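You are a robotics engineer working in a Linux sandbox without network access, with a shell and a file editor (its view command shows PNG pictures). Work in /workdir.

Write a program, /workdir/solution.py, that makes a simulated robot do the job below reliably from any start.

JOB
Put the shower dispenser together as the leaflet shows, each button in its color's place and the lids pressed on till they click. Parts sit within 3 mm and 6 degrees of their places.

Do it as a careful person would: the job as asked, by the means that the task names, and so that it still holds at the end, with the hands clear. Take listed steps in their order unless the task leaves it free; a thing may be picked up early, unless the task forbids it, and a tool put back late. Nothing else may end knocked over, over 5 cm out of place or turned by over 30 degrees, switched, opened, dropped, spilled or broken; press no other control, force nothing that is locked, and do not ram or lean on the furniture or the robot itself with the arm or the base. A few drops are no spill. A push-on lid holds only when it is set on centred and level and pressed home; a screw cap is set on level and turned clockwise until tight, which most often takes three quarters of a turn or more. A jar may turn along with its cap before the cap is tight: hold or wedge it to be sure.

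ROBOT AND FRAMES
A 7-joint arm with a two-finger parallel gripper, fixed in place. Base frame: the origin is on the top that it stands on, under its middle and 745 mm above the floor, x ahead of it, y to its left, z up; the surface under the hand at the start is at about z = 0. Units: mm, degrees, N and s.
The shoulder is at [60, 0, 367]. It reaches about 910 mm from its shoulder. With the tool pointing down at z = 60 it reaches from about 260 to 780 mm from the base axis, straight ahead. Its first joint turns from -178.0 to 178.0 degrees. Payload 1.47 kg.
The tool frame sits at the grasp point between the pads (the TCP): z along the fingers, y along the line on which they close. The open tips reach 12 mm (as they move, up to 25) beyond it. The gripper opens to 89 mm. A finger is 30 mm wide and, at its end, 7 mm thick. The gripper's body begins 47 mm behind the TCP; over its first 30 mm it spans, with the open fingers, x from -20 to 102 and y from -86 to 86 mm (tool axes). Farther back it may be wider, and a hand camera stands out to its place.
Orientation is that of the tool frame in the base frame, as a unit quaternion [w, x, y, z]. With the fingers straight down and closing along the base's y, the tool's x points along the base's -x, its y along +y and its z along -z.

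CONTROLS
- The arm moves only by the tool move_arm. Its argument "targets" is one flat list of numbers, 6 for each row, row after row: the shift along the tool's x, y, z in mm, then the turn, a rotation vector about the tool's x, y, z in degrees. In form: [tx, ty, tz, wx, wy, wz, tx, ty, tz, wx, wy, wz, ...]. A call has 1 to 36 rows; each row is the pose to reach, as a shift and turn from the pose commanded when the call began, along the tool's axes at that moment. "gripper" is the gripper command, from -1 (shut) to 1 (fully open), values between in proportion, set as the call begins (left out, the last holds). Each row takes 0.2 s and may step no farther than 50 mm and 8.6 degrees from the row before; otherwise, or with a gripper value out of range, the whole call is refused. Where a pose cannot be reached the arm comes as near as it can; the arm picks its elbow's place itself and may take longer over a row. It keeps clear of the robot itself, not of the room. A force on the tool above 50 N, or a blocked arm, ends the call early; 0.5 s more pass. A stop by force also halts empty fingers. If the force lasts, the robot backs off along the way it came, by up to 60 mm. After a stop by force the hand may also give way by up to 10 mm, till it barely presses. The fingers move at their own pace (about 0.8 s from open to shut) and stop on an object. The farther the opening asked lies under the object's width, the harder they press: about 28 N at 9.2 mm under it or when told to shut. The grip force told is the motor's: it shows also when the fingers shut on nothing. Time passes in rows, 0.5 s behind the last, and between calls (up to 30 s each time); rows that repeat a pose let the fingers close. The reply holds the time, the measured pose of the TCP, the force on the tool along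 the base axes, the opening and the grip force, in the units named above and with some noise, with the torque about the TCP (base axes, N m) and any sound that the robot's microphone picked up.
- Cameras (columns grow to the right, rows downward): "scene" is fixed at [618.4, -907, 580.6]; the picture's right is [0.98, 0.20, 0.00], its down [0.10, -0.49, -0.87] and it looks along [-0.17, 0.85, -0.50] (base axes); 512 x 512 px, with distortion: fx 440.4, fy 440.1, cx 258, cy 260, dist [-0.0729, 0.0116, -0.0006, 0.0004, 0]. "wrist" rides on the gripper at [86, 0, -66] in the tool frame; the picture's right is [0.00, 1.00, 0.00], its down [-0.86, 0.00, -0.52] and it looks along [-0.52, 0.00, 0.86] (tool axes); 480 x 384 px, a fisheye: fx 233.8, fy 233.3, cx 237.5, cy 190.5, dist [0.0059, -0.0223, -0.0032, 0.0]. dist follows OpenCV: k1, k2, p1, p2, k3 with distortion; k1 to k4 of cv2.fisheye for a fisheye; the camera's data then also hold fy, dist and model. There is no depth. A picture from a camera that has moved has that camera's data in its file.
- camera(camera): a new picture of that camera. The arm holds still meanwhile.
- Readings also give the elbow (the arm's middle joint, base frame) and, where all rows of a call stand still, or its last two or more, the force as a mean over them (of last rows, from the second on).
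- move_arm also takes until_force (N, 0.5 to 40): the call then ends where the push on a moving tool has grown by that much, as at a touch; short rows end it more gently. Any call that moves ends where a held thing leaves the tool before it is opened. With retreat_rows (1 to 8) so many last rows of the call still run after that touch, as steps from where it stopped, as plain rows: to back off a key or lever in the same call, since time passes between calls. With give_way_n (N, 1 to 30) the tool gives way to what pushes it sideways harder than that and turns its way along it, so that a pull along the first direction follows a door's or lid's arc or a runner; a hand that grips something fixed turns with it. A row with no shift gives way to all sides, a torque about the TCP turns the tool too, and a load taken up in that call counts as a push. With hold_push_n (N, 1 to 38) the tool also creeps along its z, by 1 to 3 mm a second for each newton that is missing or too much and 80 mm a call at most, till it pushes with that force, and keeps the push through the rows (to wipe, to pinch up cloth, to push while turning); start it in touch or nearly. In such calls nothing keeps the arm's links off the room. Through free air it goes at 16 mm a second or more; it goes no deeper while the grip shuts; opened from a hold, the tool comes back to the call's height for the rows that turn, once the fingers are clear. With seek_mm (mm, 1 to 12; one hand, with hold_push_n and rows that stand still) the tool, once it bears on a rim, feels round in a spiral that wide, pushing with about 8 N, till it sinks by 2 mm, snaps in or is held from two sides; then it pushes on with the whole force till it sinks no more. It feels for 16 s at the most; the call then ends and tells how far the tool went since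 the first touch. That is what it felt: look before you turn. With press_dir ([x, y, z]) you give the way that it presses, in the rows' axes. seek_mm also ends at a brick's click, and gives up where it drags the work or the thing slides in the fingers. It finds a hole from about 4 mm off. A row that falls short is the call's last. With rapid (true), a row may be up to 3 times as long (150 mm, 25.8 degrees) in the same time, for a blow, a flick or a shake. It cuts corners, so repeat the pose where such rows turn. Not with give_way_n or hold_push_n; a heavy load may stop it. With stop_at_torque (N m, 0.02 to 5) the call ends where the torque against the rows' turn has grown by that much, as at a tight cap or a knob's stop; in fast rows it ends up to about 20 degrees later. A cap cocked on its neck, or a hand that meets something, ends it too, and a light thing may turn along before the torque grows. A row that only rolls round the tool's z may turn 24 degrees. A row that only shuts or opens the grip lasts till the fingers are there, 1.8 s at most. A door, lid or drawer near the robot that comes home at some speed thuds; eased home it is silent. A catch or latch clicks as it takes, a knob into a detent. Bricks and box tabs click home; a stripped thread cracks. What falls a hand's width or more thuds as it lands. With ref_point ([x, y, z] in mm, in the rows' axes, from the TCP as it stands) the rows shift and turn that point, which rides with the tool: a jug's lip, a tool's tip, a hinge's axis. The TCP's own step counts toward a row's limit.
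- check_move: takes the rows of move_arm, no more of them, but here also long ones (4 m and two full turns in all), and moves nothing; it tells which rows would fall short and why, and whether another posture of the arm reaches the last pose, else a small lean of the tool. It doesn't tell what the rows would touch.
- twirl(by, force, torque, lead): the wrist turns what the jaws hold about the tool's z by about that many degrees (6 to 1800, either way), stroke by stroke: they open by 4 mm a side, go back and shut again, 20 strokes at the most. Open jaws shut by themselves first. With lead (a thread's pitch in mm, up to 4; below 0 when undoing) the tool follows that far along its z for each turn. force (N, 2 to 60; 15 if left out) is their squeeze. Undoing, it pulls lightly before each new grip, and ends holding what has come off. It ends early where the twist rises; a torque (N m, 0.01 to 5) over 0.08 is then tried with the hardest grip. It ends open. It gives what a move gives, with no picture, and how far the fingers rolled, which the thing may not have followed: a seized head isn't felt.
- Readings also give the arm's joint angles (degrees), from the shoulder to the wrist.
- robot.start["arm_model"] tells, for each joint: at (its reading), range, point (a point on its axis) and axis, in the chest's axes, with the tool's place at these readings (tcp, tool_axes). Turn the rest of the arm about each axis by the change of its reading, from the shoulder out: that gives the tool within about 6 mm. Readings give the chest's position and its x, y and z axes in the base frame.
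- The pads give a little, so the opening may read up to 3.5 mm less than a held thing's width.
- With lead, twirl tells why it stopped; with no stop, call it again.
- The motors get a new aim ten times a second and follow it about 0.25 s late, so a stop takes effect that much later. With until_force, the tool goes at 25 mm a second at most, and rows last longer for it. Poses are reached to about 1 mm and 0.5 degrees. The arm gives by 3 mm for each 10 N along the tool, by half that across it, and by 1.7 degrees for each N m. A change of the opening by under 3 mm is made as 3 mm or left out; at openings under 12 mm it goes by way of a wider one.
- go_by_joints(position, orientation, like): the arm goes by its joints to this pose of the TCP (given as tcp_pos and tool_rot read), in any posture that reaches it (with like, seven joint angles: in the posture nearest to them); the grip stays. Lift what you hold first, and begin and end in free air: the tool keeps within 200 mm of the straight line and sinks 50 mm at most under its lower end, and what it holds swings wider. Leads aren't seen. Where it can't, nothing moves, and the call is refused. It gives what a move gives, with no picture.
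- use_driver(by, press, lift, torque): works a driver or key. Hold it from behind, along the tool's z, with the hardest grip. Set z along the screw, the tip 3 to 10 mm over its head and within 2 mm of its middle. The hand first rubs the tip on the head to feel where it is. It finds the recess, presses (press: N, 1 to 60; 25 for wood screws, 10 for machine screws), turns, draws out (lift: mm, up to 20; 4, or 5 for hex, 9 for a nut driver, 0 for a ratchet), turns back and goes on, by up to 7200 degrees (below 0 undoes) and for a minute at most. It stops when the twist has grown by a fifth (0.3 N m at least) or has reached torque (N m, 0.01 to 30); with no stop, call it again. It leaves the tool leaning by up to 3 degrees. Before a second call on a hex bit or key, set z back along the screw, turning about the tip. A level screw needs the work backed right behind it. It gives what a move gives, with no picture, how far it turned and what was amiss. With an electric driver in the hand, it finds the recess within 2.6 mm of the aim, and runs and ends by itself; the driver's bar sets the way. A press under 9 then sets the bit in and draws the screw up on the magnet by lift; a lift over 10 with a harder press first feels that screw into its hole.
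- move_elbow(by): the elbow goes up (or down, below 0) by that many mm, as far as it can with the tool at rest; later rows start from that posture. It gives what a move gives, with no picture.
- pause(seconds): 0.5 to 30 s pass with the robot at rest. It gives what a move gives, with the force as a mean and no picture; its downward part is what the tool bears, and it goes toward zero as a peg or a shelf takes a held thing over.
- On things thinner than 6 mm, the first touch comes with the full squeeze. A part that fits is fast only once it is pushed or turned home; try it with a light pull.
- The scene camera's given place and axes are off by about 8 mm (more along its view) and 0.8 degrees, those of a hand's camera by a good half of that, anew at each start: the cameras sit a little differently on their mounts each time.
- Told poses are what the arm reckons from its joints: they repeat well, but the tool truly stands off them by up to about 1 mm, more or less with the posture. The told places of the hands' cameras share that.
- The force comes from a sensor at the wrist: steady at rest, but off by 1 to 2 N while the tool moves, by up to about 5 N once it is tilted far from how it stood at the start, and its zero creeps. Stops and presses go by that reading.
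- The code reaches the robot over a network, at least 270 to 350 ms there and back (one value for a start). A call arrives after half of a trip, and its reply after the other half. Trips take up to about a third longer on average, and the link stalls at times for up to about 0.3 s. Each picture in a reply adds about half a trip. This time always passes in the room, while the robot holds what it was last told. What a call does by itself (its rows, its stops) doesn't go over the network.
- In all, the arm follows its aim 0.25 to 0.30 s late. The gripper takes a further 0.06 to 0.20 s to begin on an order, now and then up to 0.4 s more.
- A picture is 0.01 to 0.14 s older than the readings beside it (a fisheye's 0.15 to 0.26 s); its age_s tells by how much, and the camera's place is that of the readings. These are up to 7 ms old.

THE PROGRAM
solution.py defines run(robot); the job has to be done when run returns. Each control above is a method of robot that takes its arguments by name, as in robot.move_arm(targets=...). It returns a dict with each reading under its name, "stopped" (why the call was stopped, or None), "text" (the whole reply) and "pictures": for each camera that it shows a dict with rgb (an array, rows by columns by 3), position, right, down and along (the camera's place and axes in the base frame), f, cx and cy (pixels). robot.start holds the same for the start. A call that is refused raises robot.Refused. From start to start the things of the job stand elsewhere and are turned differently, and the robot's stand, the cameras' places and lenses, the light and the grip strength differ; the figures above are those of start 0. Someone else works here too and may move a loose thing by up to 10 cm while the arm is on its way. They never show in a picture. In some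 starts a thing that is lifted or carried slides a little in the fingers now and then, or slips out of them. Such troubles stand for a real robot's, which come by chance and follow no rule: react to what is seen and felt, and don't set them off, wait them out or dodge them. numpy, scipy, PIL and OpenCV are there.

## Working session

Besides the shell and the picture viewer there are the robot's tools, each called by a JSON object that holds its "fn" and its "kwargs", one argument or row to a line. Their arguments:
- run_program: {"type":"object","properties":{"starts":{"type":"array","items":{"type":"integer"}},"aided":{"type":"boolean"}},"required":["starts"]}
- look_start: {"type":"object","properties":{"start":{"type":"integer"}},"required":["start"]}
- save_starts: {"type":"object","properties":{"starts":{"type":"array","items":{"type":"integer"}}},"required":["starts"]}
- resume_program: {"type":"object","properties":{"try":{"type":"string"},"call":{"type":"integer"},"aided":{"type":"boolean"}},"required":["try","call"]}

Start 0 reads:
time_s: 0.0
tcp_pos: [460.9, -44.3, 283.4]
tool_rot: [0.0, -0.001, 1.0, 0.0]
ft_force: [0.0, 0.0, 0.0]
ft_torque: [0.0, 0.0, 0.0]
width: 88.8
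finger_force: 0.0
joint angles: [-93.6, -50.9, 72.9, 130.9, 49.8, 76.1, 134.4]
elbow: [124.0, 213.8, 564.0]
chest position: [-0.1, -0.0, 367.2]
chest axes: [[1.0, 0.0004, 0.0], [-0.0004, 1.0, 0.0], [0.0, 0.0, 1.0]]
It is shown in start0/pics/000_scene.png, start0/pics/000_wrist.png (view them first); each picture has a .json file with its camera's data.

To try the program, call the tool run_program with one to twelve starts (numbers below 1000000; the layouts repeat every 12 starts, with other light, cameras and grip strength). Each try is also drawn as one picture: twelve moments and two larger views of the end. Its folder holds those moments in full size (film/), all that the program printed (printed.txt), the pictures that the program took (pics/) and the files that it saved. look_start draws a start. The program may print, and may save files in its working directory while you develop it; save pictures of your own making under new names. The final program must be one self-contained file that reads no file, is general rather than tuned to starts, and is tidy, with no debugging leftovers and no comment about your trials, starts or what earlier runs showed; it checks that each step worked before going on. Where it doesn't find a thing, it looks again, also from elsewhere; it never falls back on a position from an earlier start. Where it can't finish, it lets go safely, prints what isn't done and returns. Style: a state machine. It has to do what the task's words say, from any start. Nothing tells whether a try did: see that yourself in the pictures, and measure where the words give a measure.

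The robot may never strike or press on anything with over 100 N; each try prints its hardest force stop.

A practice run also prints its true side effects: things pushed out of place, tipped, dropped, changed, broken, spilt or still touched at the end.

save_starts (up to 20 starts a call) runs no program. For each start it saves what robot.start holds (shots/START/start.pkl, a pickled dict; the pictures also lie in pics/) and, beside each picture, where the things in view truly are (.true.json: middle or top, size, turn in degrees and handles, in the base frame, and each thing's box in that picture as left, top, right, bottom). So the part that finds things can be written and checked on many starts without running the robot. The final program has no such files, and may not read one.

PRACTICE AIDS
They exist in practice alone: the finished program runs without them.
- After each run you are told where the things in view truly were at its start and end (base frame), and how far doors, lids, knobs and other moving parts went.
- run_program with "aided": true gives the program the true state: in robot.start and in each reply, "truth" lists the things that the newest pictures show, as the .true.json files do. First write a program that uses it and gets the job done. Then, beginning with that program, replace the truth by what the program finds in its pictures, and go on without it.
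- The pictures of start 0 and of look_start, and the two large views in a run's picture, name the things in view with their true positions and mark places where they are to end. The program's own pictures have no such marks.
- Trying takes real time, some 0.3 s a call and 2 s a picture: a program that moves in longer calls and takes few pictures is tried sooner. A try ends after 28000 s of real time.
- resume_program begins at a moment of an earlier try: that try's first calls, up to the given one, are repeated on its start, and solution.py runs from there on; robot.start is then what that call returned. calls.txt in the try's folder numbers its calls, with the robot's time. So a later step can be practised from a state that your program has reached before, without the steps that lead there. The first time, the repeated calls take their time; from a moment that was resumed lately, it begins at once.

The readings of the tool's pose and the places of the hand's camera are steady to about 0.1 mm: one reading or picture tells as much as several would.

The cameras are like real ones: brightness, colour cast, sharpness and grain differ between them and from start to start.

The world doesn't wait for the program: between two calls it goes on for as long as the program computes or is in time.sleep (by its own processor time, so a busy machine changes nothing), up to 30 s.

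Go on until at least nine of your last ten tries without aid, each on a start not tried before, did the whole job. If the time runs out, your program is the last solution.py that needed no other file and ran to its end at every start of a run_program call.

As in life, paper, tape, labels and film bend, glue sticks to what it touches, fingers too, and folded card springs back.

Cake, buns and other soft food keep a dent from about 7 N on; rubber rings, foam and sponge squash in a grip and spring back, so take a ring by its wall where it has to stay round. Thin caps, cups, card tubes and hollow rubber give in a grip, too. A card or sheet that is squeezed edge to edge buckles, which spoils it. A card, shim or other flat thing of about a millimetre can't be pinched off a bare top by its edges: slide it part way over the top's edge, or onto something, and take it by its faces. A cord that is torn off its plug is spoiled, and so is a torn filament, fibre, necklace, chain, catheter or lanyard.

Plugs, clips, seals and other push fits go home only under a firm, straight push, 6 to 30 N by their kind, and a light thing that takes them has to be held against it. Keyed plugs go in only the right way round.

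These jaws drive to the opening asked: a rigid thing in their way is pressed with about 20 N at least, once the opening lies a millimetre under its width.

```bash
cd /workdir; ls -laR . | head -50; cat start0/pics/*.json; nproc; free -g; python3 -c "import cv2, scipy, numpy; print(cv2.__version__, scipy.__version__, numpy.__version__)"
```

```text
.:
total 16
drwxr-xr-x  4 agent agent 4096 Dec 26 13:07 .
drwxr-xr-x 22 root  root  4096 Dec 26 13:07 ..
drwxr-xr-x  2 agent agent 4096 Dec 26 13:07 pics
drwxr-xr-x  3 agent agent 4096 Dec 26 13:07 start0

./pics:
total 8
drwxr-xr-x 2 agent agent 4096 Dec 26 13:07 .
drwxr-xr-x 4 agent agent 4096 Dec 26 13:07 ..

./start0:
total 12
drwxr-xr-x 3 agent agent 4096 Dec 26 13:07 .
drwxr-xr-x 4 agent agent 4096 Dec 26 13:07 ..
drwxr-xr-x 2 agent agent 4096 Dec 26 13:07 pics

./start0/pics:
total 628
drwxr-xr-x 2 agent agent   4096 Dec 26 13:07 .
drwxr-xr-x 3 agent agent   4096 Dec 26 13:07 ..
-rw-r--r-- 1 agent agent    273 Jan  1  1970 000_scene.json
-rw-r--r-- 1 agent agent 325300 Jan  1  1970 000_scene.png
-rw-r--r-- 1 agent agent    264 Jan  1  1970 000_wrist.json
-rw-r--r-- 1 agent agent 296544 Jan  1  1970 000_wrist.png
{"position": [618.4, -907.0, 580.6], "right": [0.9807, 0.1955, 0.0], "down": [0.0972, -0.4875, -0.8677], "along": [-0.1697, 0.851, -0.4971], "f": 440.4, "cx": 258.0, "cy": 260.0, "fy": 440.1, "dist": [-0.0729, 0.0116, -0.0006, 0.0004, 0], "model": "radial", "age_s": 0.054}{"position": [374.4, -44.3, 350.3], "right": [0.0005, 1.0, 0.0016], "down": [0.856, -0.0013, 0.5171], "along": [0.5171, 0.0011, -0.856], "f": 233.8, "cx": 237.5, "cy": 190.5, "fy": 233.3, "dist": [0.0059, -0.0223, -0.0032, 0.0], "model": "fisheye", "age_s": 0.212}2
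               total        used        free      shared  buff/cache   available
Mem:               3           0           3           0           0           3
Swap:              0           0           0
4.12.0 1.16.1 2.3.5
```

View /workdir/start0/pics/000_scene.png

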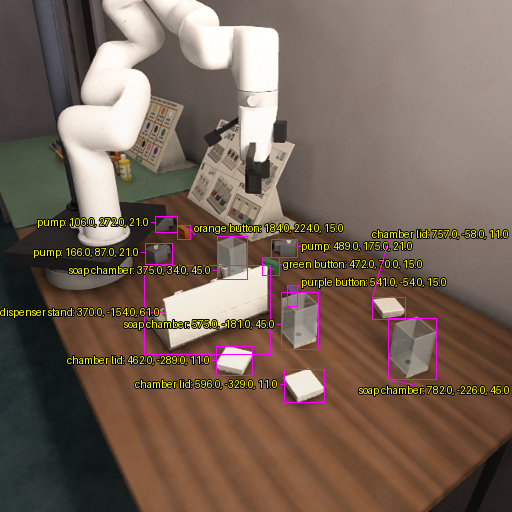

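View /workdir/start0/pics/000_wrist.png

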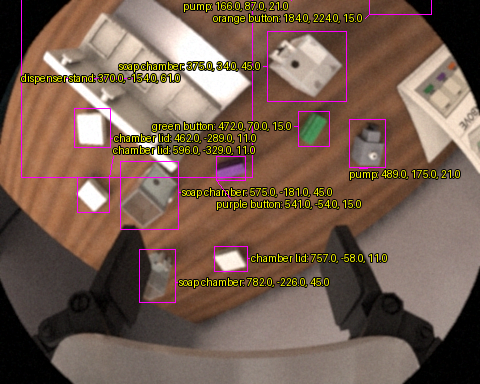

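{"fn": "save_starts", "kwargs": {
  "starts": [0,1,2,3,4,5,6,7,8,9,10,11]
}}

```text
shots/0: start.pkl, pics/000_scene.true.json, pics/000_wrist.true.json
shots/1: start.pkl, pics/000_scene.true.json, pics/000_wrist.true.json
shots/2: start.pkl, pics/000_scene.true.json, pics/000_wrist.true.json
shots/3: start.pkl, pics/000_scene.true.json, pics/000_wrist.true.json
shots/4: start.pkl, pics/000_scene.true.json, pics/000_wrist.true.json
shots/5: start.pkl, pics/000_scene.true.json, pics/000_wrist.true.json
shots/6: start.pkl, pics/000_scene.true.json, pics/000_wrist.true.json
shots/7: start.pkl, pics/000_scene.true.json, pics/000_wrist.true.json
shots/8: start.pkl, pics/000_scene.true.json, pics/000_wrist.true.json
shots/9: start.pkl, pics/000_scene.true.json, pics/000_wrist.true.json
shots/10: start.pkl, pics/000_scene.true.json, pics/000_wrist.true.json
shots/11: start.pkl, pics/000_scene.true.json, pics/000_wrist.true.json
```

{"fn": "look_start", "kwargs": {
  "start": 1
}}

```text
time_s: 0.0
tcp_pos: [391.4, -9.9, 359.1]
tool_rot: [0.0, 0.0, 1.0, 0.0]
ft_force: [0.0, 0.0, 0.0]
ft_torque: [0.0, 0.0, 0.0]
width: 88.7
finger_force: 0.0
joint angles: [51.8, -40.6, -42.2, 136.8, -26.6, 77.1, -156.4]
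elbow: [-11.9, -148.2, 614.9]
chest position: [0.1, 0.0, 367.0]
chest axes: [[1.0, 0.0, 0.0], [0.0, 1.0, 0.0], [0.0, 0.0, 1.0]]
pictures: runs/002_start1/pics/000_scene.png, runs/002_start1/pics/000_wrist.png
```

```bash
cd /workdir; ls -R shots/0 runs; cat shots/0/pics/000_scene.true.json; echo; cat shots/0/pics/000_wrist.true.json; python3 -c "
import pickle
d=pickle.load(open('shots/0/start.pkl','rb'))
for k,v in d.items():
    if k=='pictures':
        for c,p in v.items(): print(c,{kk:(vv if kk!='rgb' else vv.shape) for kk,vv in p.items()})
    else: print(k,v)
"
```

```text
runs:
002_start1

runs/002_start1:
pics

runs/002_start1/pics:
000_scene.json
000_scene.png
000_wrist.json
000_wrist.png

shots/0:
pics
start.pkl

shots/0/pics:
000_scene.json
000_scene.png
000_scene.true.json
000_wrist.json
000_wrist.png
000_wrist.true.json
{"time_s": 0.0, "things": [{"name": "dispenser stand", "centre": [370.0, -154.0, 61.0], "size": [240.0, 130.0, 122.0], "yaw": -135.0, "tilt": 0, "foot_top_z": [0.0, 122.0], "box": [144, 265, 270, 354]}, {"name": "pump", "centre": [166.0, 87.0, 21.0], "size": [40.0, 68.0, 42.0], "yaw": 149.0, "tilt": 0, "foot_top_z": [0.0, 42.0], "box": [145, 243, 172, 264]}, {"name": "orange button", "centre": [184.0, 224.0, 15.0], "size": [44.0, 16.0, 30.0], "yaw": -41.0, "tilt": 0, "foot_top_z": [0.0, 30.0], "box": [177, 225, 190, 239]}, {"name": "soap chamber", "centre": [575.0, -181.0, 45.0], "size": [52.0, 62.0, 90.0], "yaw": -52.0, "tilt": 0, "foot_top_z": [0.0, 90.0], "box": [281, 292, 318, 349]}, {"name": "pump", "centre": [489.0, 175.0, 21.0], "size": [40.0, 68.0, 42.0], "yaw": -90.0, "tilt": 0, "foot_top_z": [0.0, 42.0], "box": [271, 239, 297, 257]}, {"name": "purple button", "centre": [541.0, -54.0, 15.0], "size": [44.0, 16.0, 30.0], "yaw": -73.0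, "tilt": 0, "foot_top_z": [0.0, 30.0], "box": [287, 285, 297, 306]}, {"name": "soap chamber", "centre": [375.0, 34.0, 45.0], "size": [52.0, 62.0, 90.0], "yaw": 143.0, "tilt": 0, "foot_top_z": [0.0, 90.0], "box": [217, 236, 247, 279]}, {"name": "pump", "centre": [106.0, 272.0, 21.0], "size": [40.0, 68.0, 42.0], "yaw": 122.0, "tilt": 0, "foot_top_z": [0.0, 42.0], "box": [155, 216, 177, 232]}, {"name": "green button", "centre": [472.0, 70.0, 15.0], "size": [44.0, 16.0, 30.0], "yaw": -26.0, "tilt": 0, "foot_top_z": [0.0, 30.0], "box": [262, 257, 279, 275]}, {"name": "soap chamber", "centre": [782.0, -226.0, 45.0], "size": [52.0, 62.0, 90.0], "yaw": 35.0, "tilt": 0, "foot_top_z": [0.0, 90.0], "box": [388, 318, 436, 379]}, {"name": "chamber lid", "centre": [596.0, -329.0, 11.0], "size": [53.0, 53.0, 21.0], "yaw": 35.0, "tilt": 0, "foot_top_z": [0.0, 21.0], "box": [284, 369, 324, 402]}, {"name": "chamber lid", "centre": [757.0, -58.0, 11.0], "size": [53.0, 53.0, 21.0], "yaw": 113.0, "tilt": 0, "foot_top_z": [0.0, 21.0], "box": [372, 297, 405, 319]}, {"name": "chamber lid", "centre": [462.0, -289.0, 11.0], "size": [53.0, 53.0, 21.0], "yaw": 172.0, "tilt": 0, "foot_top_z": [0.0, 21.0], "box": [216, 346, 252, 375]}]}
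{"time_s": 0.0, "things": [{"name": "dispenser stand", "centre": [370.0, -154.0, 61.0], "size": [240.0, 130.0, 122.0], "yaw": -135.0, "tilt": 0, "foot_top_z": [0.0, 122.0], "box": [21, -25, 252, 177]}, {"name": "pump", "centre": [166.0, 87.0, 21.0], "size": [40.0, 68.0, 42.0], "yaw": 149.0, "tilt": 0, "foot_top_z": [0.0, 42.0], "box": [295, -60, 358, -29]}, {"name": "orange button", "centre": [184.0, 224.0, 15.0], "size": [44.0, 16.0, 30.0], "yaw": -41.0, "tilt": 0, "foot_top_z": [0.0, 30.0], "box": [369, -39, 431, 14]}, {"name": "soap chamber", "centre": [575.0, -181.0, 45.0], "size": [52.0, 62.0, 90.0], "yaw": -52.0, "tilt": 0, "foot_top_z": [0.0, 90.0], "box": [120, 161, 178, 229]}, {"name": "pump", "centre": [489.0, 175.0, 21.0], "size": [40.0, 68.0, 42.0], "yaw": -90.0, "tilt": 0, "foot_top_z": [0.0, 42.0], "box": [349, 119, 385, 167]}, {"name": "purple button", "centre": [541.0, -54.0, 15.0], "size": [44.0, 16.0, 30.0], "yaw": -73.0, "tilt": 0, "foot_top_z": [0.0, 30.0], "box": [216, 156, 245, 180]}, {"name": "soap chamber", "centre": [375.0, 34.0, 45.0], "size": [52.0, 62.0, 90.0], "yaw": 143.0, "tilt": 0, "foot_top_z": [0.0, 90.0], "box": [267, 31, 346, 101]}, {"name": "pump", "centre": [106.0, 272.0, 21.0], "size": [40.0, 68.0, 42.0], "yaw": 122.0, "tilt": 0, "foot_top_z": [0.0, 42.0]}, {"name": "green button", "centre": [472.0, 70.0, 15.0], "size": [44.0, 16.0, 30.0], "yaw": -26.0, "tilt": 0, "foot_top_z": [0.0, 30.0], "box": [298, 111, 329, 146]}, {"name": "soap chamber", "centre": [782.0, -226.0, 45.0], "size": [52.0, 62.0, 90.0], "yaw": 35.0, "tilt": 0, "foot_top_z": [0.0, 90.0], "box": [139, 249, 175, 302]}, {"name": "chamber lid", "centre": [596.0, -329.0, 11.0], "size": [53.0, 53.0, 21.0], "yaw": 35.0, "tilt": 0, "foot_top_z": [0.0, 21.0], "box": [77, 177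, 109, 212]}, {"name": "chamber lid", "centre": [757.0, -58.0, 11.0], "size": [53.0, 53.0, 21.0], "yaw": 113.0, "tilt": 0, "foot_top_z": [0.0, 21.0], "box": [214, 246, 247, 271]}, {"name": "chamber lid", "centre": [462.0, -289.0, 11.0], "size": [53.0, 53.0, 21.0], "yaw": 172.0, "tilt": 0, "foot_top_z": [0.0, 21.0], "box": [74, 108, 110, 147]}]}stopped None
text time_s: 0.0
tcp_pos: [460.9, -44.3, 283.4]
tool_rot: [0.0, -0.001, 1.0, 0.0]
ft_force: [0.0, 0.0, 0.0]
ft_torque: [0.0, 0.0, 0.0]
width: 88.8
finger_force: 0.0
joint angles: [-93.6, -50.9, 72.9, 130.9, 49.8, 76.1, 134.4]
elbow: [124.0, 213.8, 564.0]
chest position: [-0.1, -0.0, 367.2]
chest axes: [[1.0, 0.0004, 0.0], [-0.0004, 1.0, 0.0], [0.0, 0.0, 1.0]]
time_s 0.0
tcp_pos [460.9, -44.3, 283.4]
tool_rot [0.0, -0.001, 1.0, 0.0]
ft_force [0.0, 0.0, 0.0]
ft_torque [0.0, 0.0, 0.0]
width 88.8
finger_force 0.0
joint angles [-93.6, -50.9, 72.9, 130.9, 49.8, 76.1, 134.4]
elbow [124.0, 213.8, 564.0]
chest position [-0.1, -0.0, 367.2]
chest axes [[1.0, 0.0004, 0.0], [-0.0004, 1.0, 0.0], [0.0, 0.0, 1.0]]
scene {'position': array([ 618.4, -907. ,  580.6]), 'right': array([0.9807, 0.1955, 0.    ]), 'down': array([ 0.0972, -0.4875, -0.8677]), 'along': array([-0.1697,  0.851 , -0.4971]), 'f': 440.4, 'cx': 258.0, 'cy': 260.0, 'fy': 440.1, 'dist': array([-0.0729,  0.0116, -0.0006,  0.0004,  0.    ]), 'model': 'radial', 'age_s': 0.054, 'rgb': (512, 512, 3)}
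wrist {'position': array([374.4, -44.3, 350.3]), 'right': array([5.0e-04, 1.0e+00, 1.6e-03]), 'down': array([ 0.856 , -0.0013,  0.5171]), 'along': array([ 0.5171,  0.0011, -0.856 ]), 'f': 233.8, 'cx': 237.5, 'cy': 190.5, 'fy': 233.3, 'dist': array([ 0.0059, -0.0223, -0.0032,  0.    ]), 'model': 'fisheye', 'age_s': 0.212, 'rgb': (384, 480, 3)}
arm_model {'at': [-93.6, -50.9, 72.88, 130.88, 49.82, 76.11, 134.45], 'range': [[-175.0, 175.0], [-116.0, 118.0], [-175.0, 175.0], [-3.0, 181.0], [-175.0, 175.0], [-95.0, 178.0], [-175.0, 175.0]], 'point': [[60.0, 0.0, 0.0], [60.0, 0.0, 0.0], [74.3, 226.9, 184.8], [123.7, 214.1, 196.8], [407.4, 9.9, 163.2], [407.4, 9.9, 163.2], [460.7, -44.3, 66.2]], 'axis': [[0.0, 0.0, 1.0], [0.998, -0.0628, 0.0], [0.0488, 0.7745, 0.6306], [0.3317, 0.583, -0.7417], [0.6805, -0.6924, -0.24], [0.7132, 0.701, 0.0], [0.0001, -0.0001, -1.0]], 'slides': [False, False, False, False, False, False, False], 'tcp': [460.7, -44.4, -83.6], 'tool_axes': [[-1.0, -0.001, -0.0001], [-0.001, 1.0, -0.0001], [0.0001, -0.0001, -1.0]]}
```

View /workdir/runs/002_start1/pics/000_scene.png

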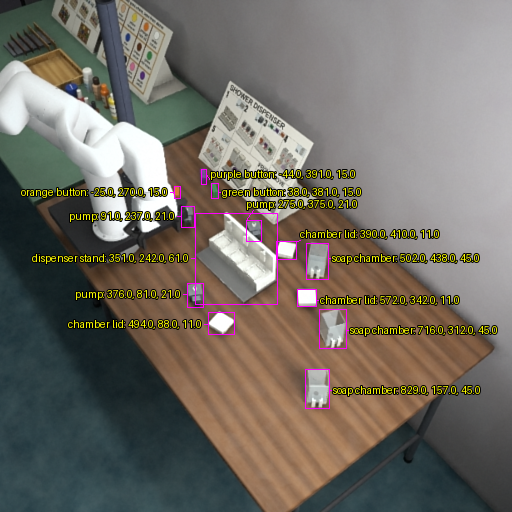

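View /workdir/runs/002_start1/pics/000_wrist.png

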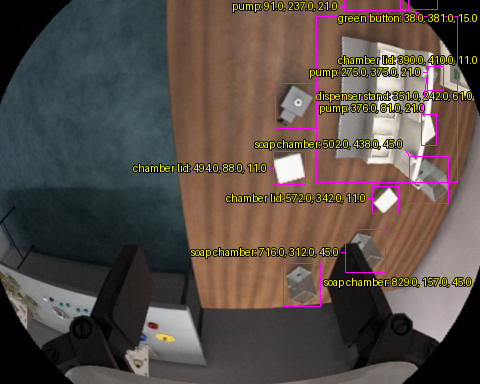

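```bash
cd /workdir; mkdir -p tmp; cat > tmp/mont.py <<'E'
import pickle, numpy as np, cv2, json
for cam in ['scene','wrist']:
    ims=[]
    for s in range(12):
        d=pickle.load(open(f'shots/{s}/start.pkl','rb'))
        im=d['pictures'][cam]['rgb'][:,:,::-1].copy()
        cv2.putText(im,str(s),(5,20),0,0.7,(0,255,255),2)
        ims.append(im)
    for h in range(2):
        m=np.vstack([np.hstack(ims[h*6+i*3:h*6+i*3+3]) for i in range(2)])
        cv2.imwrite(f'tmp/m_{cam}{h}.png',m)
for s in range(12):
    d=pickle.load(open(f'shots/{s}/start.pkl','rb'))
    print(s,d['tcp_pos'],d['tool_rot'],d['joint angles'],d['pictures']['scene']['position'],d['pictures']['wrist']['f'], d['pictures']['scene']['f'], d['chest position'])
    for t in json.load(open(f'shots/{s}/pics/000_scene.true.json'))['things']:
        print('    ',t['name'],t['centre'],t['size'],t['yaw'],t['tilt'], round(np.hypot(*t['centre'][:2])))
E
python3 tmp/mont.py
```

```text
0 [460.9, -44.3, 283.4] [0.0, -0.001, 1.0, 0.0] [-93.6, -50.9, 72.9, 130.9, 49.8, 76.1, 134.4] [ 618.4 -907.   580.6] 233.8 440.4 [-0.1, -0.0, 367.2]
     dispenser stand [370.0, -154.0, 61.0] [240.0, 130.0, 122.0] -135.0 0 401
     pump [166.0, 87.0, 21.0] [40.0, 68.0, 42.0] 149.0 0 187
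     orange button [184.0, 224.0, 15.0] [44.0, 16.0, 30.0] -41.0 0 290
     soap chamber [575.0, -181.0, 45.0] [52.0, 62.0, 90.0] -52.0 0 603
     pump [489.0, 175.0, 21.0] [40.0, 68.0, 42.0] -90.0 0 519
     purple button [541.0, -54.0, 15.0] [44.0, 16.0, 30.0] -73.0 0 544
     soap chamber [375.0, 34.0, 45.0] [52.0, 62.0, 90.0] 143.0 0 377
     pump [106.0, 272.0, 21.0] [40.0, 68.0, 42.0] 122.0 0 292
     green button [472.0, 70.0, 15.0] [44.0, 16.0, 30.0] -26.0 0 477
     soap chamber [782.0, -226.0, 45.0] [52.0, 62.0, 90.0] 35.0 0 814
     chamber lid [596.0, -329.0, 11.0] [53.0, 53.0, 21.0] 35.0 0 681
     chamber lid [757.0, -58.0, 11.0] [53.0, 53.0, 21.0] 113.0 0 759
     chamber lid [462.0, -289.0, 11.0] [53.0, 53.0, 21.0] 172.0 0 545
1 [391.4, -9.9, 359.1] [0.0, 0.0, 1.0, 0.0] [51.8, -40.6, -42.2, 136.8, -26.6, 77.1, -156.4] [1365.8 -460.3 1493.4] 233.8 631.9 [0.1, 0.0, 367.0]
     dispenser stand [351.0, 242.0, 61.0] [240.0, 130.0, 122.0] 3.0 0 426
     pump [376.0, 81.0, 21.0] [40.0, 68.0, 42.0] 63.0 0 385
     orange button [-25.0, 270.0, 15.0] [44.0, 16.0, 30.0] 147.0 0 271
     soap chamber [502.0, 438.0, 45.0] [52.0, 62.0, 90.0] -139.0 0 666
     pump [275.0, 375.0, 21.0] [40.0, 68.0, 42.0] 68.0 0 465
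     purple button [-44.0, 391.0, 15.0] [44.0, 16.0, 30.0] 151.0 0 393
     soap chamber [716.0, 312.0, 45.0] [52.0, 62.0, 90.0] -109.0 0 781
     pump [91.0, 237.0, 21.0] [40.0, 68.0, 42.0] 63.0 0 254
     green button [38.0, 381.0, 15.0] [44.0, 16.0, 30.0] -24.0 0 383
     soap chamber [829.0, 157.0, 45.0] [52.0, 62.0, 90.0] -127.0 0 844
     chamber lid [572.0, 342.0, 11.0] [53.0, 53.0, 21.0] -37.0 0 666
     chamber lid [390.0, 410.0, 11.0] [53.0, 53.0, 21.0] -142.0 0 566
     chamber lid [494.0, 88.0, 11.0] [53.0, 53.0, 21.0] -162.0 0 502
2 [301.0, -228.7, 320.8] [0.0, 0.0, 1.0, 0.0] [-49.0, -26.7, 4.9, 143.3, 2.5, 63.3, 134.3] [-325.3 -811.7  864.5] 233.8 503.7 [0.2, -0.1, 366.9]
     dispenser stand [289.0, -389.0, 61.0] [240.0, 130.0, 122.0] -173.0 0 485
     pump [76.0, -215.0, 21.0] [40.0, 68.0, 42.0] -52.0 0 228
     orange button [252.0, 33.0, 15.0] [44.0, 16.0, 30.0] -93.0 0 254
     soap chamber [332.0, -539.0, 45.0] [52.0, 62.0, 90.0] -173.0 0 633
     pump [221.0, -256.0, 21.0] [40.0, 68.0, 42.0] 120.0 0 338
     purple button [112.0, -365.0, 15.0] [44.0, 16.0, 30.0] 88.0 0 382
     soap chamber [383.0, -640.0, 45.0] [52.0, 62.0, 90.0] -178.0 0 746
     pump [203.0, -136.0, 21.0] [40.0, 68.0, 42.0] 10.0 0 244
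     green button [183.0, -4.0, 15.0] [44.0, 16.0, 30.0] -87.0 0 183
     soap chamber [279.0, -767.0, 45.0] [52.0, 62.0, 90.0] -27.0 0 816
     chamber lid [-6.0, -394.0, 11.0] [53.0, 53.0, 21.0] 164.0 0 394
     chamber lid [216.0, -532.0, 11.0] [53.0, 53.0, 21.0] -80.0 0 574
     chamber lid [199.0, -691.0, 11.0] [53.0, 53.0, 21.0] -3.0 0 719
     leaflet [442.0, -2.0, 133.0] [420.0, 193.0, 265.0] -93.0 0 442
3 [273.0, -329.6, 280.5] [0.0, -0.001, 1.0, 0.0] [-61.6, -11.5, 4.3, 137.2, 1.1, 54.3, 122.0] [ 486.6 -795.1  868.9] 233.8 488.4 [-0.1, 0.1, 366.9]
     dispenser stand [360.0, -45.0, 61.0] [240.0, 130.0, 122.0] -57.0 0 363
     pump [186.0, 195.0, 21.0] [40.0, 68.0, 42.0] -111.0 0 269
     orange button [139.0, 335.0, 15.0] [44.0, 16.0, 30.0] -64.0 0 363
     soap chamber [527.0, 114.0, 45.0] [52.0, 62.0, 90.0] -17.0 0 539
     pump [95.0, 280.0, 21.0] [40.0, 68.0, 42.0] -104.0 0 296
     purple button [459.0, 53.0, 15.0] [44.0, 16.0, 30.0] -91.0 0 462
     soap chamber [799.0, -299.0, 45.0] [52.0, 62.0, 90.0] 128.0 0 853
     pump [275.0, 134.0, 21.0] [40.0, 68.0, 42.0] 24.0 0 306
     green button [166.0, 367.0, 15.0] [44.0, 16.0, 30.0] -51.0 0 403
     soap chamber [588.0, -165.0, 45.0] [52.0, 62.0, 90.0] 134.0 0 611
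     chamber lid [675.0, -227.0, 11.0] [53.0, 53.0, 21.0] 44.0 0 712
     chamber lid [465.0, -217.0, 11.0] [53.0, 53.0, 21.0] 151.0 0 513
     chamber lid [612.0, -471.0, 11.0] [53.0, 53.0, 21.0] 149.0 0 772
4 [361.0, -202.0, 277.1] [0.0, 0.0, 1.0, -0.001] [-52.9, -18.1, 18.4, 143.1, 6.8, 54.3, 140.6] [ 450.8 -801.2 1286.7] 233.8 620.2 [0.0, -0.0, 366.9]
     dispenser stand [456.0, 61.0, 61.0] [240.0, 130.0, 122.0] 45.0 0 460
     pump [249.0, 5.0, 21.0] [40.0, 68.0, 42.0] -67.0 0 249
     orange button [138.0, 368.0, 15.0] [44.0, 16.0, 30.0] -26.0 0 393
     soap chamber [577.0, -32.0, 45.0] [52.0, 62.0, 90.0] 75.0 0 578
     pump [278.0, -88.0, 21.0] [40.0, 68.0, 42.0] -40.0 0 292
     purple button [242.0, 291.0, 15.0] [44.0, 16.0, 30.0] 152.0 0 378
     soap chamber [715.0, -128.0, 45.0] [52.0, 62.0, 90.0] -66.0 0 726
     pump [329.0, 146.0, 21.0] [40.0, 68.0, 42.0] 73.0 0 360
     green button [80.0, 421.0, 15.0] [44.0, 16.0, 30.0] -80.0 0 429
     soap chamber [477.0, -174.0, 45.0] [52.0, 62.0, 90.0] -4.0 0 508
     chamber lid [382.0, -309.0, 11.0] [53.0, 53.0, 21.0] -37.0 0 491
     chamber lid [470.0, -401.0, 11.0] [53.0, 53.0, 21.0] -19.0 0 618
     chamber lid [751.0, -267.0, 11.0] [53.0, 53.0, 21.0] 30.0 0 797
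5 [410.6, 335.8, 357.2] [0.0, 0.0, 1.0, 0.0] [38.1, 1.9, 5.7, 109.7, -0.2, 68.4, -136.1] [ 675.6 -117.6  956.4] 233.8 464.8 [-0.2, -0.0, 367.1]
     dispenser stand [287.0, 301.0, 61.0] [240.0, 130.0, 122.0] 88.0 0 416
     pump [230.0, 106.0, 21.0] [40.0, 68.0, 42.0] 7.0 0 253
     orange button [130.0, 315.0, 15.0] [44.0, 16.0, 30.0] 148.0 0 341
     soap chamber [570.0, 506.0, 45.0] [52.0, 62.0, 90.0] -50.0 0 762
     pump [-184.0, 304.0, 21.0] [40.0, 68.0, 42.0] 11.0 0 355
     purple button [-298.0, 284.0, 15.0] [44.0, 16.0, 30.0] -24.0 0 412
     soap chamber [543.0, 362.0, 45.0] [52.0, 62.0, 90.0] -61.0 0 653
     pump [-95.0, 280.0, 21.0] [40.0, 68.0, 42.0] 149.0 0 296
     green button [165.0, 398.0, 15.0] [44.0, 16.0, 30.0] -95.0 0 431
     soap chamber [594.0, 221.0, 45.0] [52.0, 62.0, 90.0] -142.0 0 634
     chamber lid [452.0, 3.0, 11.0] [53.0, 53.0, 21.0] -52.0 0 452
     chamber lid [356.0, 55.0, 11.0] [53.0, 53.0, 21.0] 171.0 0 360
     chamber lid [419.0, 193.0, 11.0] [53.0, 53.0, 21.0] -132.0 0 461
6 [364.6, -364.5, 353.4] [0.0, 0.0, 1.0, 0.0] [-49.6, 0.1, -0.5, 112.4, 0.0, 67.5, 129.9] [-350.  -780.9  770.3] 233.8 501.5 [0.2, -0.2, 366.9]
     dispenser stand [346.0, -238.0, 61.0] [240.0, 130.0, 122.0] 93.0 0 420
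     pump [186.0, -70.0, 21.0] [40.0, 68.0, 42.0] -91.0 0 199
     orange button [330.0, -7.0, 15.0] [44.0, 16.0, 30.0] -133.0 0 330
     soap chamber [398.0, -424.0, 45.0] [52.0, 62.0, 90.0] -32.0 0 582
     pump [268.0, 192.0, 21.0] [40.0, 68.0, 42.0] -141.0 0 330
     purple button [237.0, -286.0, 15.0] [44.0, 16.0, 30.0] 129.0 0 371
     soap chamber [226.0, -714.0, 45.0] [52.0, 62.0, 90.0] 79.0 0 749
     pump [249.0, 112.0, 21.0] [40.0, 68.0, 42.0] -90.0 0 273
     green button [391.0, 164.0, 15.0] [44.0, 16.0, 30.0] -98.0 0 424
     soap chamber [214.0, -602.0, 45.0] [52.0, 62.0, 90.0] -135.0 0 639
     chamber lid [124.0, -225.0, 11.0] [53.0, 53.0, 21.0] 157.0 0 257
     chamber lid [176.0, -479.0, 11.0] [53.0, 53.0, 21.0] 84.0 0 510
     chamber lid [171.0, -381.0, 11.0] [53.0, 53.0, 21.0] 81.0 0 418
7 [119.8, 473.5, 351.8] [0.0, 0.0, 1.0, 0.0] [76.8, 0.6, 6.0, 112.2, -0.1, 67.3, -97.1] [  14.1 1168.6  793.8] 233.8 467.3 [-0.1, 0.0, 367.1]
     dispenser stand [199.0, 452.0, 61.0] [240.0, 130.0, 122.0] -96.0 0 494
     pump [213.0, 616.0, 21.0] [40.0, 68.0, 42.0] -87.0 0 652
     orange button [334.0, 759.0, 15.0] [44.0, 16.0, 30.0] -49.0 0 829
     soap chamber [279.0, 242.0, 45.0] [52.0, 62.0, 90.0] 90.0 0 369
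     pump [316.0, 687.0, 21.0] [40.0, 68.0, 42.0] -93.0 0 756
     purple button [368.0, 420.0, 15.0] [44.0, 16.0, 30.0] -9.0 0 558
     soap chamber [429.0, 272.0, 45.0] [52.0, 62.0, 90.0] 101.0 0 508
     pump [350.0, 531.0, 21.0] [40.0, 68.0, 42.0] -179.0 0 636
     green button [328.0, 606.0, 15.0] [44.0, 16.0, 30.0] -22.0 0 689
     soap chamber [472.0, 59.0, 45.0] [52.0, 62.0, 90.0] -47.0 0 476
     chamber lid [383.0, 169.0, 11.0] [53.0, 53.0, 21.0] -162.0 0 419
     chamber lid [175.0, 130.0, 11.0] [53.0, 53.0, 21.0] -22.0 0 218
     chamber lid [361.0, 58.0, 11.0] [53.0, 53.0, 21.0] -98.0 0 366
8 [173.6, -373.9, 312.1] [0.0, 0.0, 1.0, 0.0] [-78.2, -14.1, 4.8, 134.3, 1.3, 59.8, 105.8] [ -149.8 -1100.6   374.9] 233.8 523.6 [-0.1, 0.2, 367.0]
     dispenser stand [226.0, -195.0, 61.0] [240.0, 130.0, 122.0] -87.0 0 298
     pump [355.0, 52.0, 21.0] [40.0, 68.0, 42.0] 33.0 0 359
     orange button [367.0, -48.0, 15.0] [44.0, 16.0, 30.0] -141.0 0 370
     soap chamber [464.0, -504.0, 45.0] [52.0, 62.0, 90.0] -111.0 0 685
     pump [363.0, -163.0, 21.0] [40.0, 68.0, 42.0] 177.0 0 398
     purple button [193.0, 189.0, 15.0] [44.0, 16.0, 30.0] -12.0 0 270
     soap chamber [375.0, -312.0, 45.0] [52.0, 62.0, 90.0] -172.0 0 488
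     pump [379.0, 249.0, 21.0] [40.0, 68.0, 42.0] 176.0 0 453
     green button [244.0, 97.0, 15.0] [44.0, 16.0, 30.0] 58.0 0 263
     soap chamber [359.0, -404.0, 45.0] [52.0, 62.0, 90.0] -137.0 0 540
     chamber lid [184.0, -434.0, 11.0] [53.0, 53.0, 21.0] 134.0 0 471
     chamber lid [218.0, -693.0, 11.0] [53.0, 53.0, 21.0] -39.0 0 726
     chamber lid [148.0, -588.0, 11.0] [53.0, 53.0, 21.0] -171.0 0 606
9 [126.5, 347.8, 329.4] [0.001, 0.0, 1.0, -0.001] [72.6, -22.5, 5.9, 138.6, 2.4, 63.9, -103.0] [1131.3 -522.2 1110.3] 233.8 631.9 [0.0, -0.0, 367.0]
     dispenser stand [338.0, 213.0, 61.0] [240.0, 130.0, 122.0] -86.0 0 400
     pump [159.0, 208.0, 21.0] [40.0, 68.0, 42.0] 11.0 0 262
     orange button [-14.0, 229.0, 15.0] [44.0, 16.0, 30.0] 179.0 0 229
     soap chamber [540.0, 50.0, 45.0] [52.0, 62.0, 90.0] -144.0 0 542
     pump [45.0, 277.0, 21.0] [40.0, 68.0, 42.0] 176.0 0 281
     purple button [144.0, 287.0, 15.0] [44.0, 16.0, 30.0] -11.0 0 321
     soap chamber [575.0, 458.0, 45.0] [52.0, 62.0, 90.0] -94.0 0 735
     pump [-79.0, 288.0, 21.0] [40.0, 68.0, 42.0] 171.0 0 299
     green button [196.0, 370.0, 15.0] [44.0, 16.0, 30.0] 79.0 0 419
     soap chamber [534.0, 300.0, 45.0] [52.0, 62.0, 90.0] -53.0 0 612
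     chamber lid [374.0, 414.0, 11.0] [53.0, 53.0, 21.0] -8.0 0 558
     chamber lid [718.0, 281.0, 11.0] [53.0, 53.0, 21.0] -10.0 0 771
     chamber lid [798.0, 388.0, 11.0] [53.0, 53.0, 21.0] -35.0 0 887
     leaflet [91.0, 534.0, 133.0] [420.0, 193.0, 265.0] 1.0 0 542
10 [404.9, 297.4, 283.4] [0.0, 0.0, 1.0, 0.0] [33.7, 0.1, 7.0, 124.3, 0.0, 55.5, -139.2] [ 857.6 -273.7  806.6] 233.8 548.5 [0.0, -0.1, 367.0]
     dispenser stand [284.0, 245.0, 61.0] [240.0, 130.0, 122.0] 2.0 0 375
     pump [-112.0, 392.0, 21.0] [40.0, 68.0, 42.0] -119.0 0 408
     orange button [-99.0, 265.0, 15.0] [44.0, 16.0, 30.0] -64.0 0 283
     soap chamber [285.0, 408.0, 45.0] [52.0, 62.0, 90.0] 151.0 0 498
     pump [172.0, 373.0, 21.0] [40.0, 68.0, 42.0] 155.0 0 411
     purple button [340.0, 106.0, 15.0] [44.0, 16.0, 30.0] 118.0 0 356
     soap chamber [497.0, 280.0, 45.0] [52.0, 62.0, 90.0] -154.0 0 570
     pump [32.0, 295.0, 21.0] [40.0, 68.0, 42.0] 55.0 0 297
     soap chamber [583.0, 251.0, 45.0] [52.0, 62.0, 90.0] 10.0 0 635
     chamber lid [551.0, 460.0, 11.0] [53.0, 53.0, 21.0] -75.0 0 718
     chamber lid [736.0, 289.0, 11.0] [53.0, 53.0, 21.0] 155.0 0 791
     chamber lid [449.0, 447.0, 11.0] [53.0, 53.0, 21.0] 108.0 0 634
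11 [187.3, 405.5, 331.1] [0.0, 0.0, 1.0, 0.0] [65.7, -8.6, 6.6, 125.5, 1.1, 63.0, -108.3] [1190.9  363.3  994.8] 233.8 631.9 [0.0, 0.1, 367.1]
     dispenser stand [34.0, 496.0, 61.0] [240.0, 130.0, 122.0] -38.0 0 497
     orange button [-138.0, 309.0, 15.0] [44.0, 16.0, 30.0] -15.0 0 338
     soap chamber [38.0, 701.0, 45.0] [52.0, 62.0, 90.0] -120.0 0 702
     pump [-64.0, 252.0, 21.0] [40.0, 68.0, 42.0] 167.0 0 260
     purple button [-96.0, 419.0, 15.0] [44.0, 16.0, 30.0] -33.0 0 430
     soap chamber [448.0, 493.0, 45.0] [52.0, 62.0, 90.0] -79.0 0 666
     pump [-28.0, 363.0, 21.0] [40.0, 68.0, 42.0] -121.0 0 364
     soap chamber [427.0, 604.0, 45.0] [52.0, 62.0, 90.0] -102.0 0 740
     chamber lid [243.0, 398.0, 11.0] [53.0, 53.0, 21.0] -90.0 0 466
     chamber lid [154.0, 640.0, 11.0] [53.0, 53.0, 21.0] -84.0 0 658
     chamber lid [241.0, 722.0, 11.0] [53.0, 53.0, 21.0] -25.0 0 761
```

View /workdir/tmp/m_scene0.png

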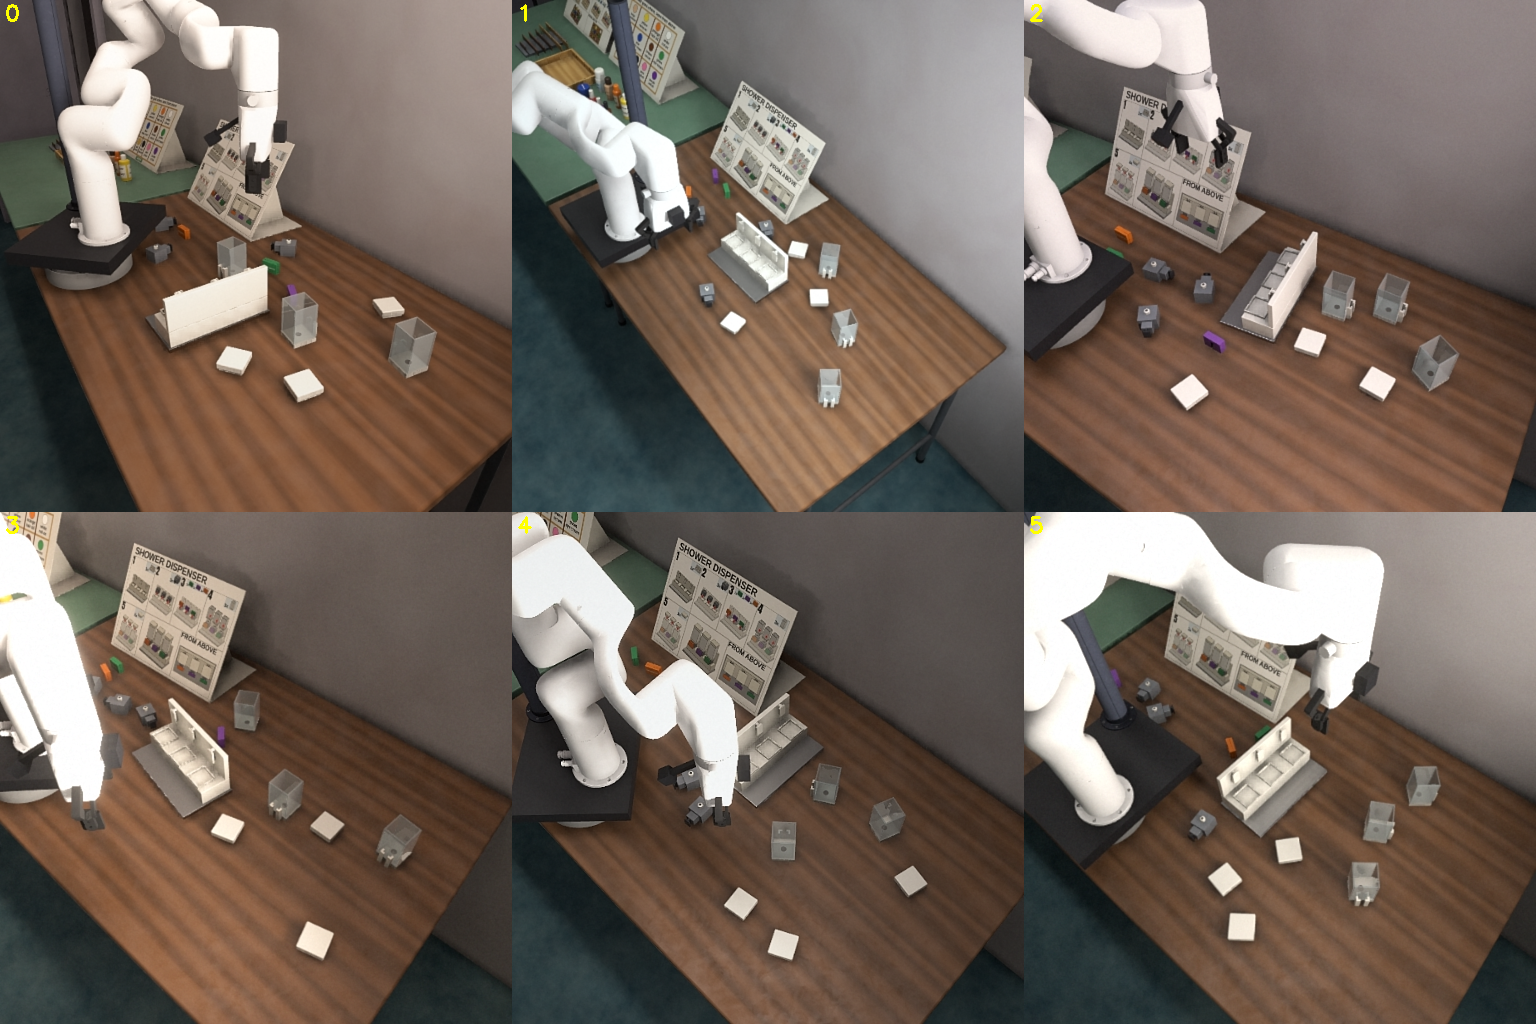

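View /workdir/tmp/m_scene1.png

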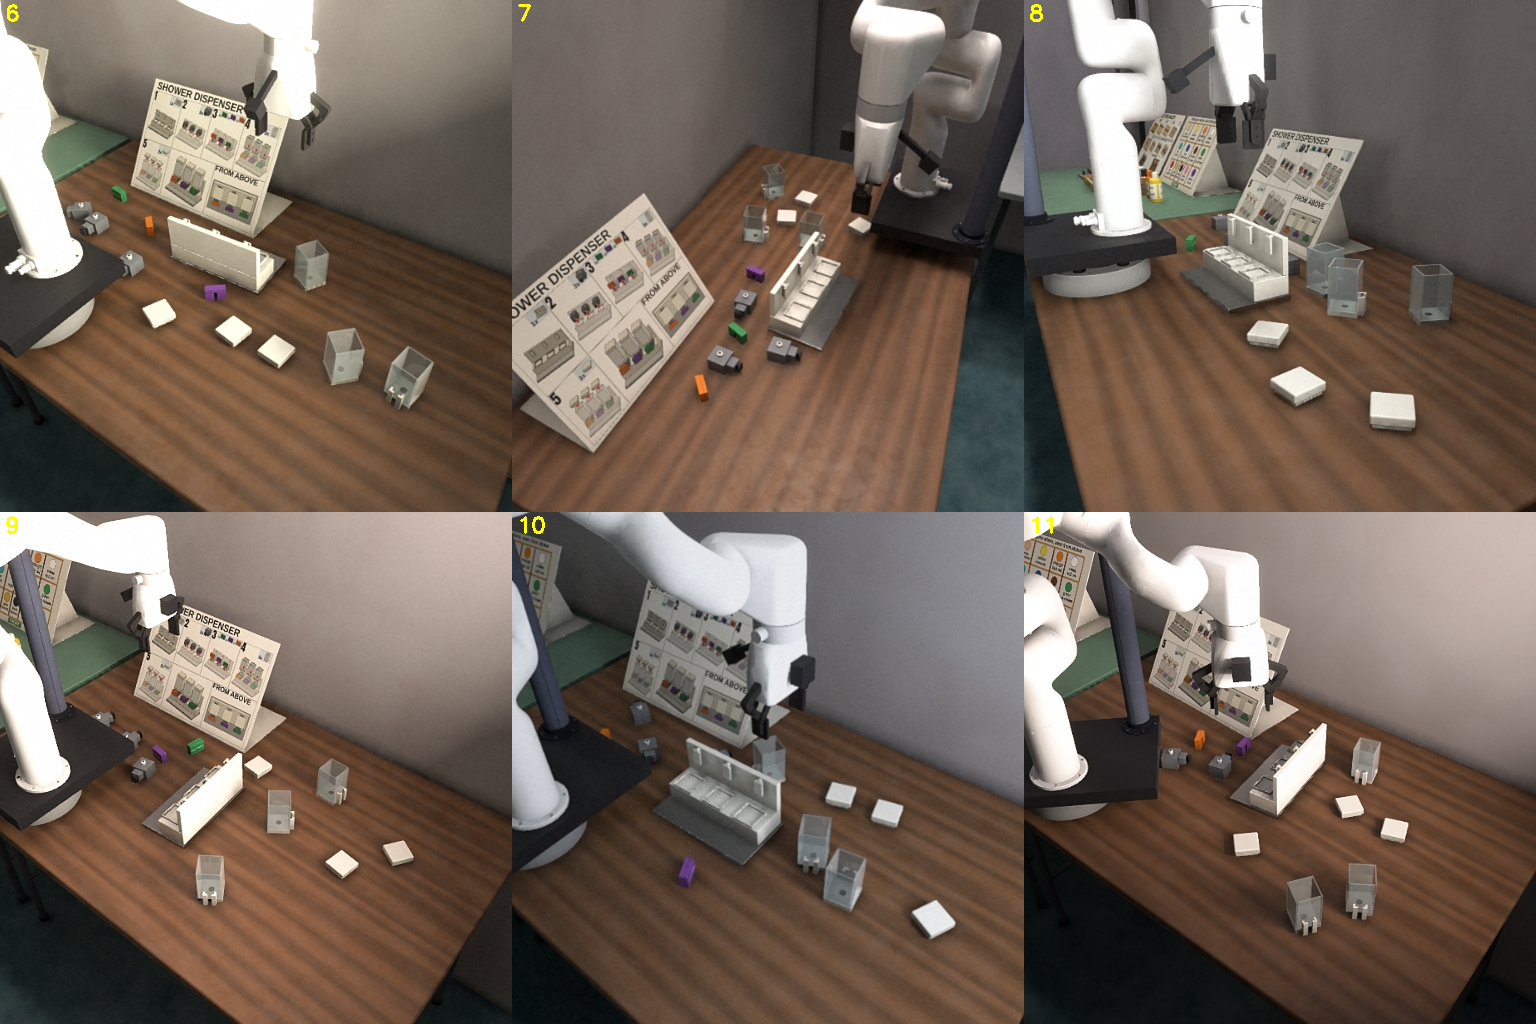

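```bash
cd /workdir; mkdir -p dev; cat > dev/base.py <<'E'
import numpy as np, cv2, json, pickle, os, time
from scipy.spatial.transform import Rotation as Rot

def quat_to_R(q):
    return Rot.from_quat([q[1], q[2], q[3], q[0]]).as_matrix()
def R_to_quat(R):
    x, y, z, w = Rot.from_matrix(R).as_quat()
    return [float(w), float(x), float(y), float(z)]
def Rz(a):
    return Rot.from_euler('z', a, degrees=True).as_matrix()
def Ry(a):
    return Rot.from_euler('y', a, degrees=True).as_matrix()
def Rx(a):
    return Rot.from_euler('x', a, degrees=True).as_matrix()
DOWN = np.diag([-1.0, 1.0, -1.0])
def tool_R(heading, pitch=0.0):
    """heading: where the camera looks (tool -x); pitch>0 leans the fingers that way."""
    return Rz(heading) @ Ry(-pitch) @ DOWN
CAM_P = np.array([86.0, 0, -66.0])
CAM_ALONG = np.array([-0.517, 0, 0.856])

class Arm:
    def __init__(s, robot):
        s.r = robot; s.last = robot.start; s.sync(robot.start); s.n = 0
    def sync(s, rep):
        s.last = rep
        s.p = np.array(rep['tcp_pos'], float); s.R = quat_to_R(rep['tool_rot'])
    def rows(s, p, R, step=45.0, turn=8.0):
        d = s.R.T @ (np.array(p, float) - s.p)
        w = np.degrees(Rot.from_matrix(s.R.T @ R).as_rotvec())
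        n = int(max(1, np.ceil(np.linalg.norm(d) / step), np.ceil(np.linalg.norm(w) / turn)))
        return [list(d * k / n) + list(w * k / n) for k in range(1, n + 1)]
    def go(s, p, R, step=45.0, turn=8.0, hold=1, **kw):
        rows = s.rows(p, R, step, turn)
        while len(rows) + hold > 36:
            rep = s.r.move_arm(targets=[float(v) for r in rows[:30] for v in r], **kw); s.sync(rep)
            if rep['stopped']: return rep
            rows = s.rows(p, R, step, turn)
        rows += [rows[-1]] * hold
        rep = s.r.move_arm(targets=[float(v) for r in rows for v in r], **kw); s.sync(rep)
        return rep
    def joints(s, p, R, like=None):
        kw = {} if like is None else dict(like=[float(v) for v in like])
        rep = s.r.go_by_joints(position=[float(v) for v in p], orientation=R_to_quat(R), **kw); s.sync(rep)
        return rep
    def look(s, target, heading, pitch, dist):
        R = tool_R(heading, pitch)
        c = np.array(target, float) - R @ CAM_ALONG * dist
        return c - R @ CAM_P, R
    def shot(s, name=None, cam='wrist'):
        rep = s.r.camera(camera=cam)
        if name:
            pickle.dump(rep, open(name + '.pkl', 'wb'))
        return rep
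E
cat > dev/t1.py <<'E'
def run(robot):
    a = Arm(robot)
    print(os.getcwd(), os.listdir('.'), os.path.exists('/workdir/dev'))
    print(robot.start.get('truth'))
    for k,(t, h, p, d) in enumerate([([91,500,140], 90, 30, 330), ([0,500,180], 90, 30, 210), ([100,500,180], 90, 30, 210),([200,500,180], 90, 30, 210),([0,470,80], 90, 20, 210), ([100,470,80], 90, 20, 210),([200,470,80], 90, 20, 210)]):
        P, R = a.look(t, h, p, d)
        rep = a.go(P, R)
        print(P, rep['text'], list(rep['pictures']))
        a.shot('leaf%d' % k)
E
cat dev/base.py dev/t1.py > solution.py
```

```text
(no output)
```

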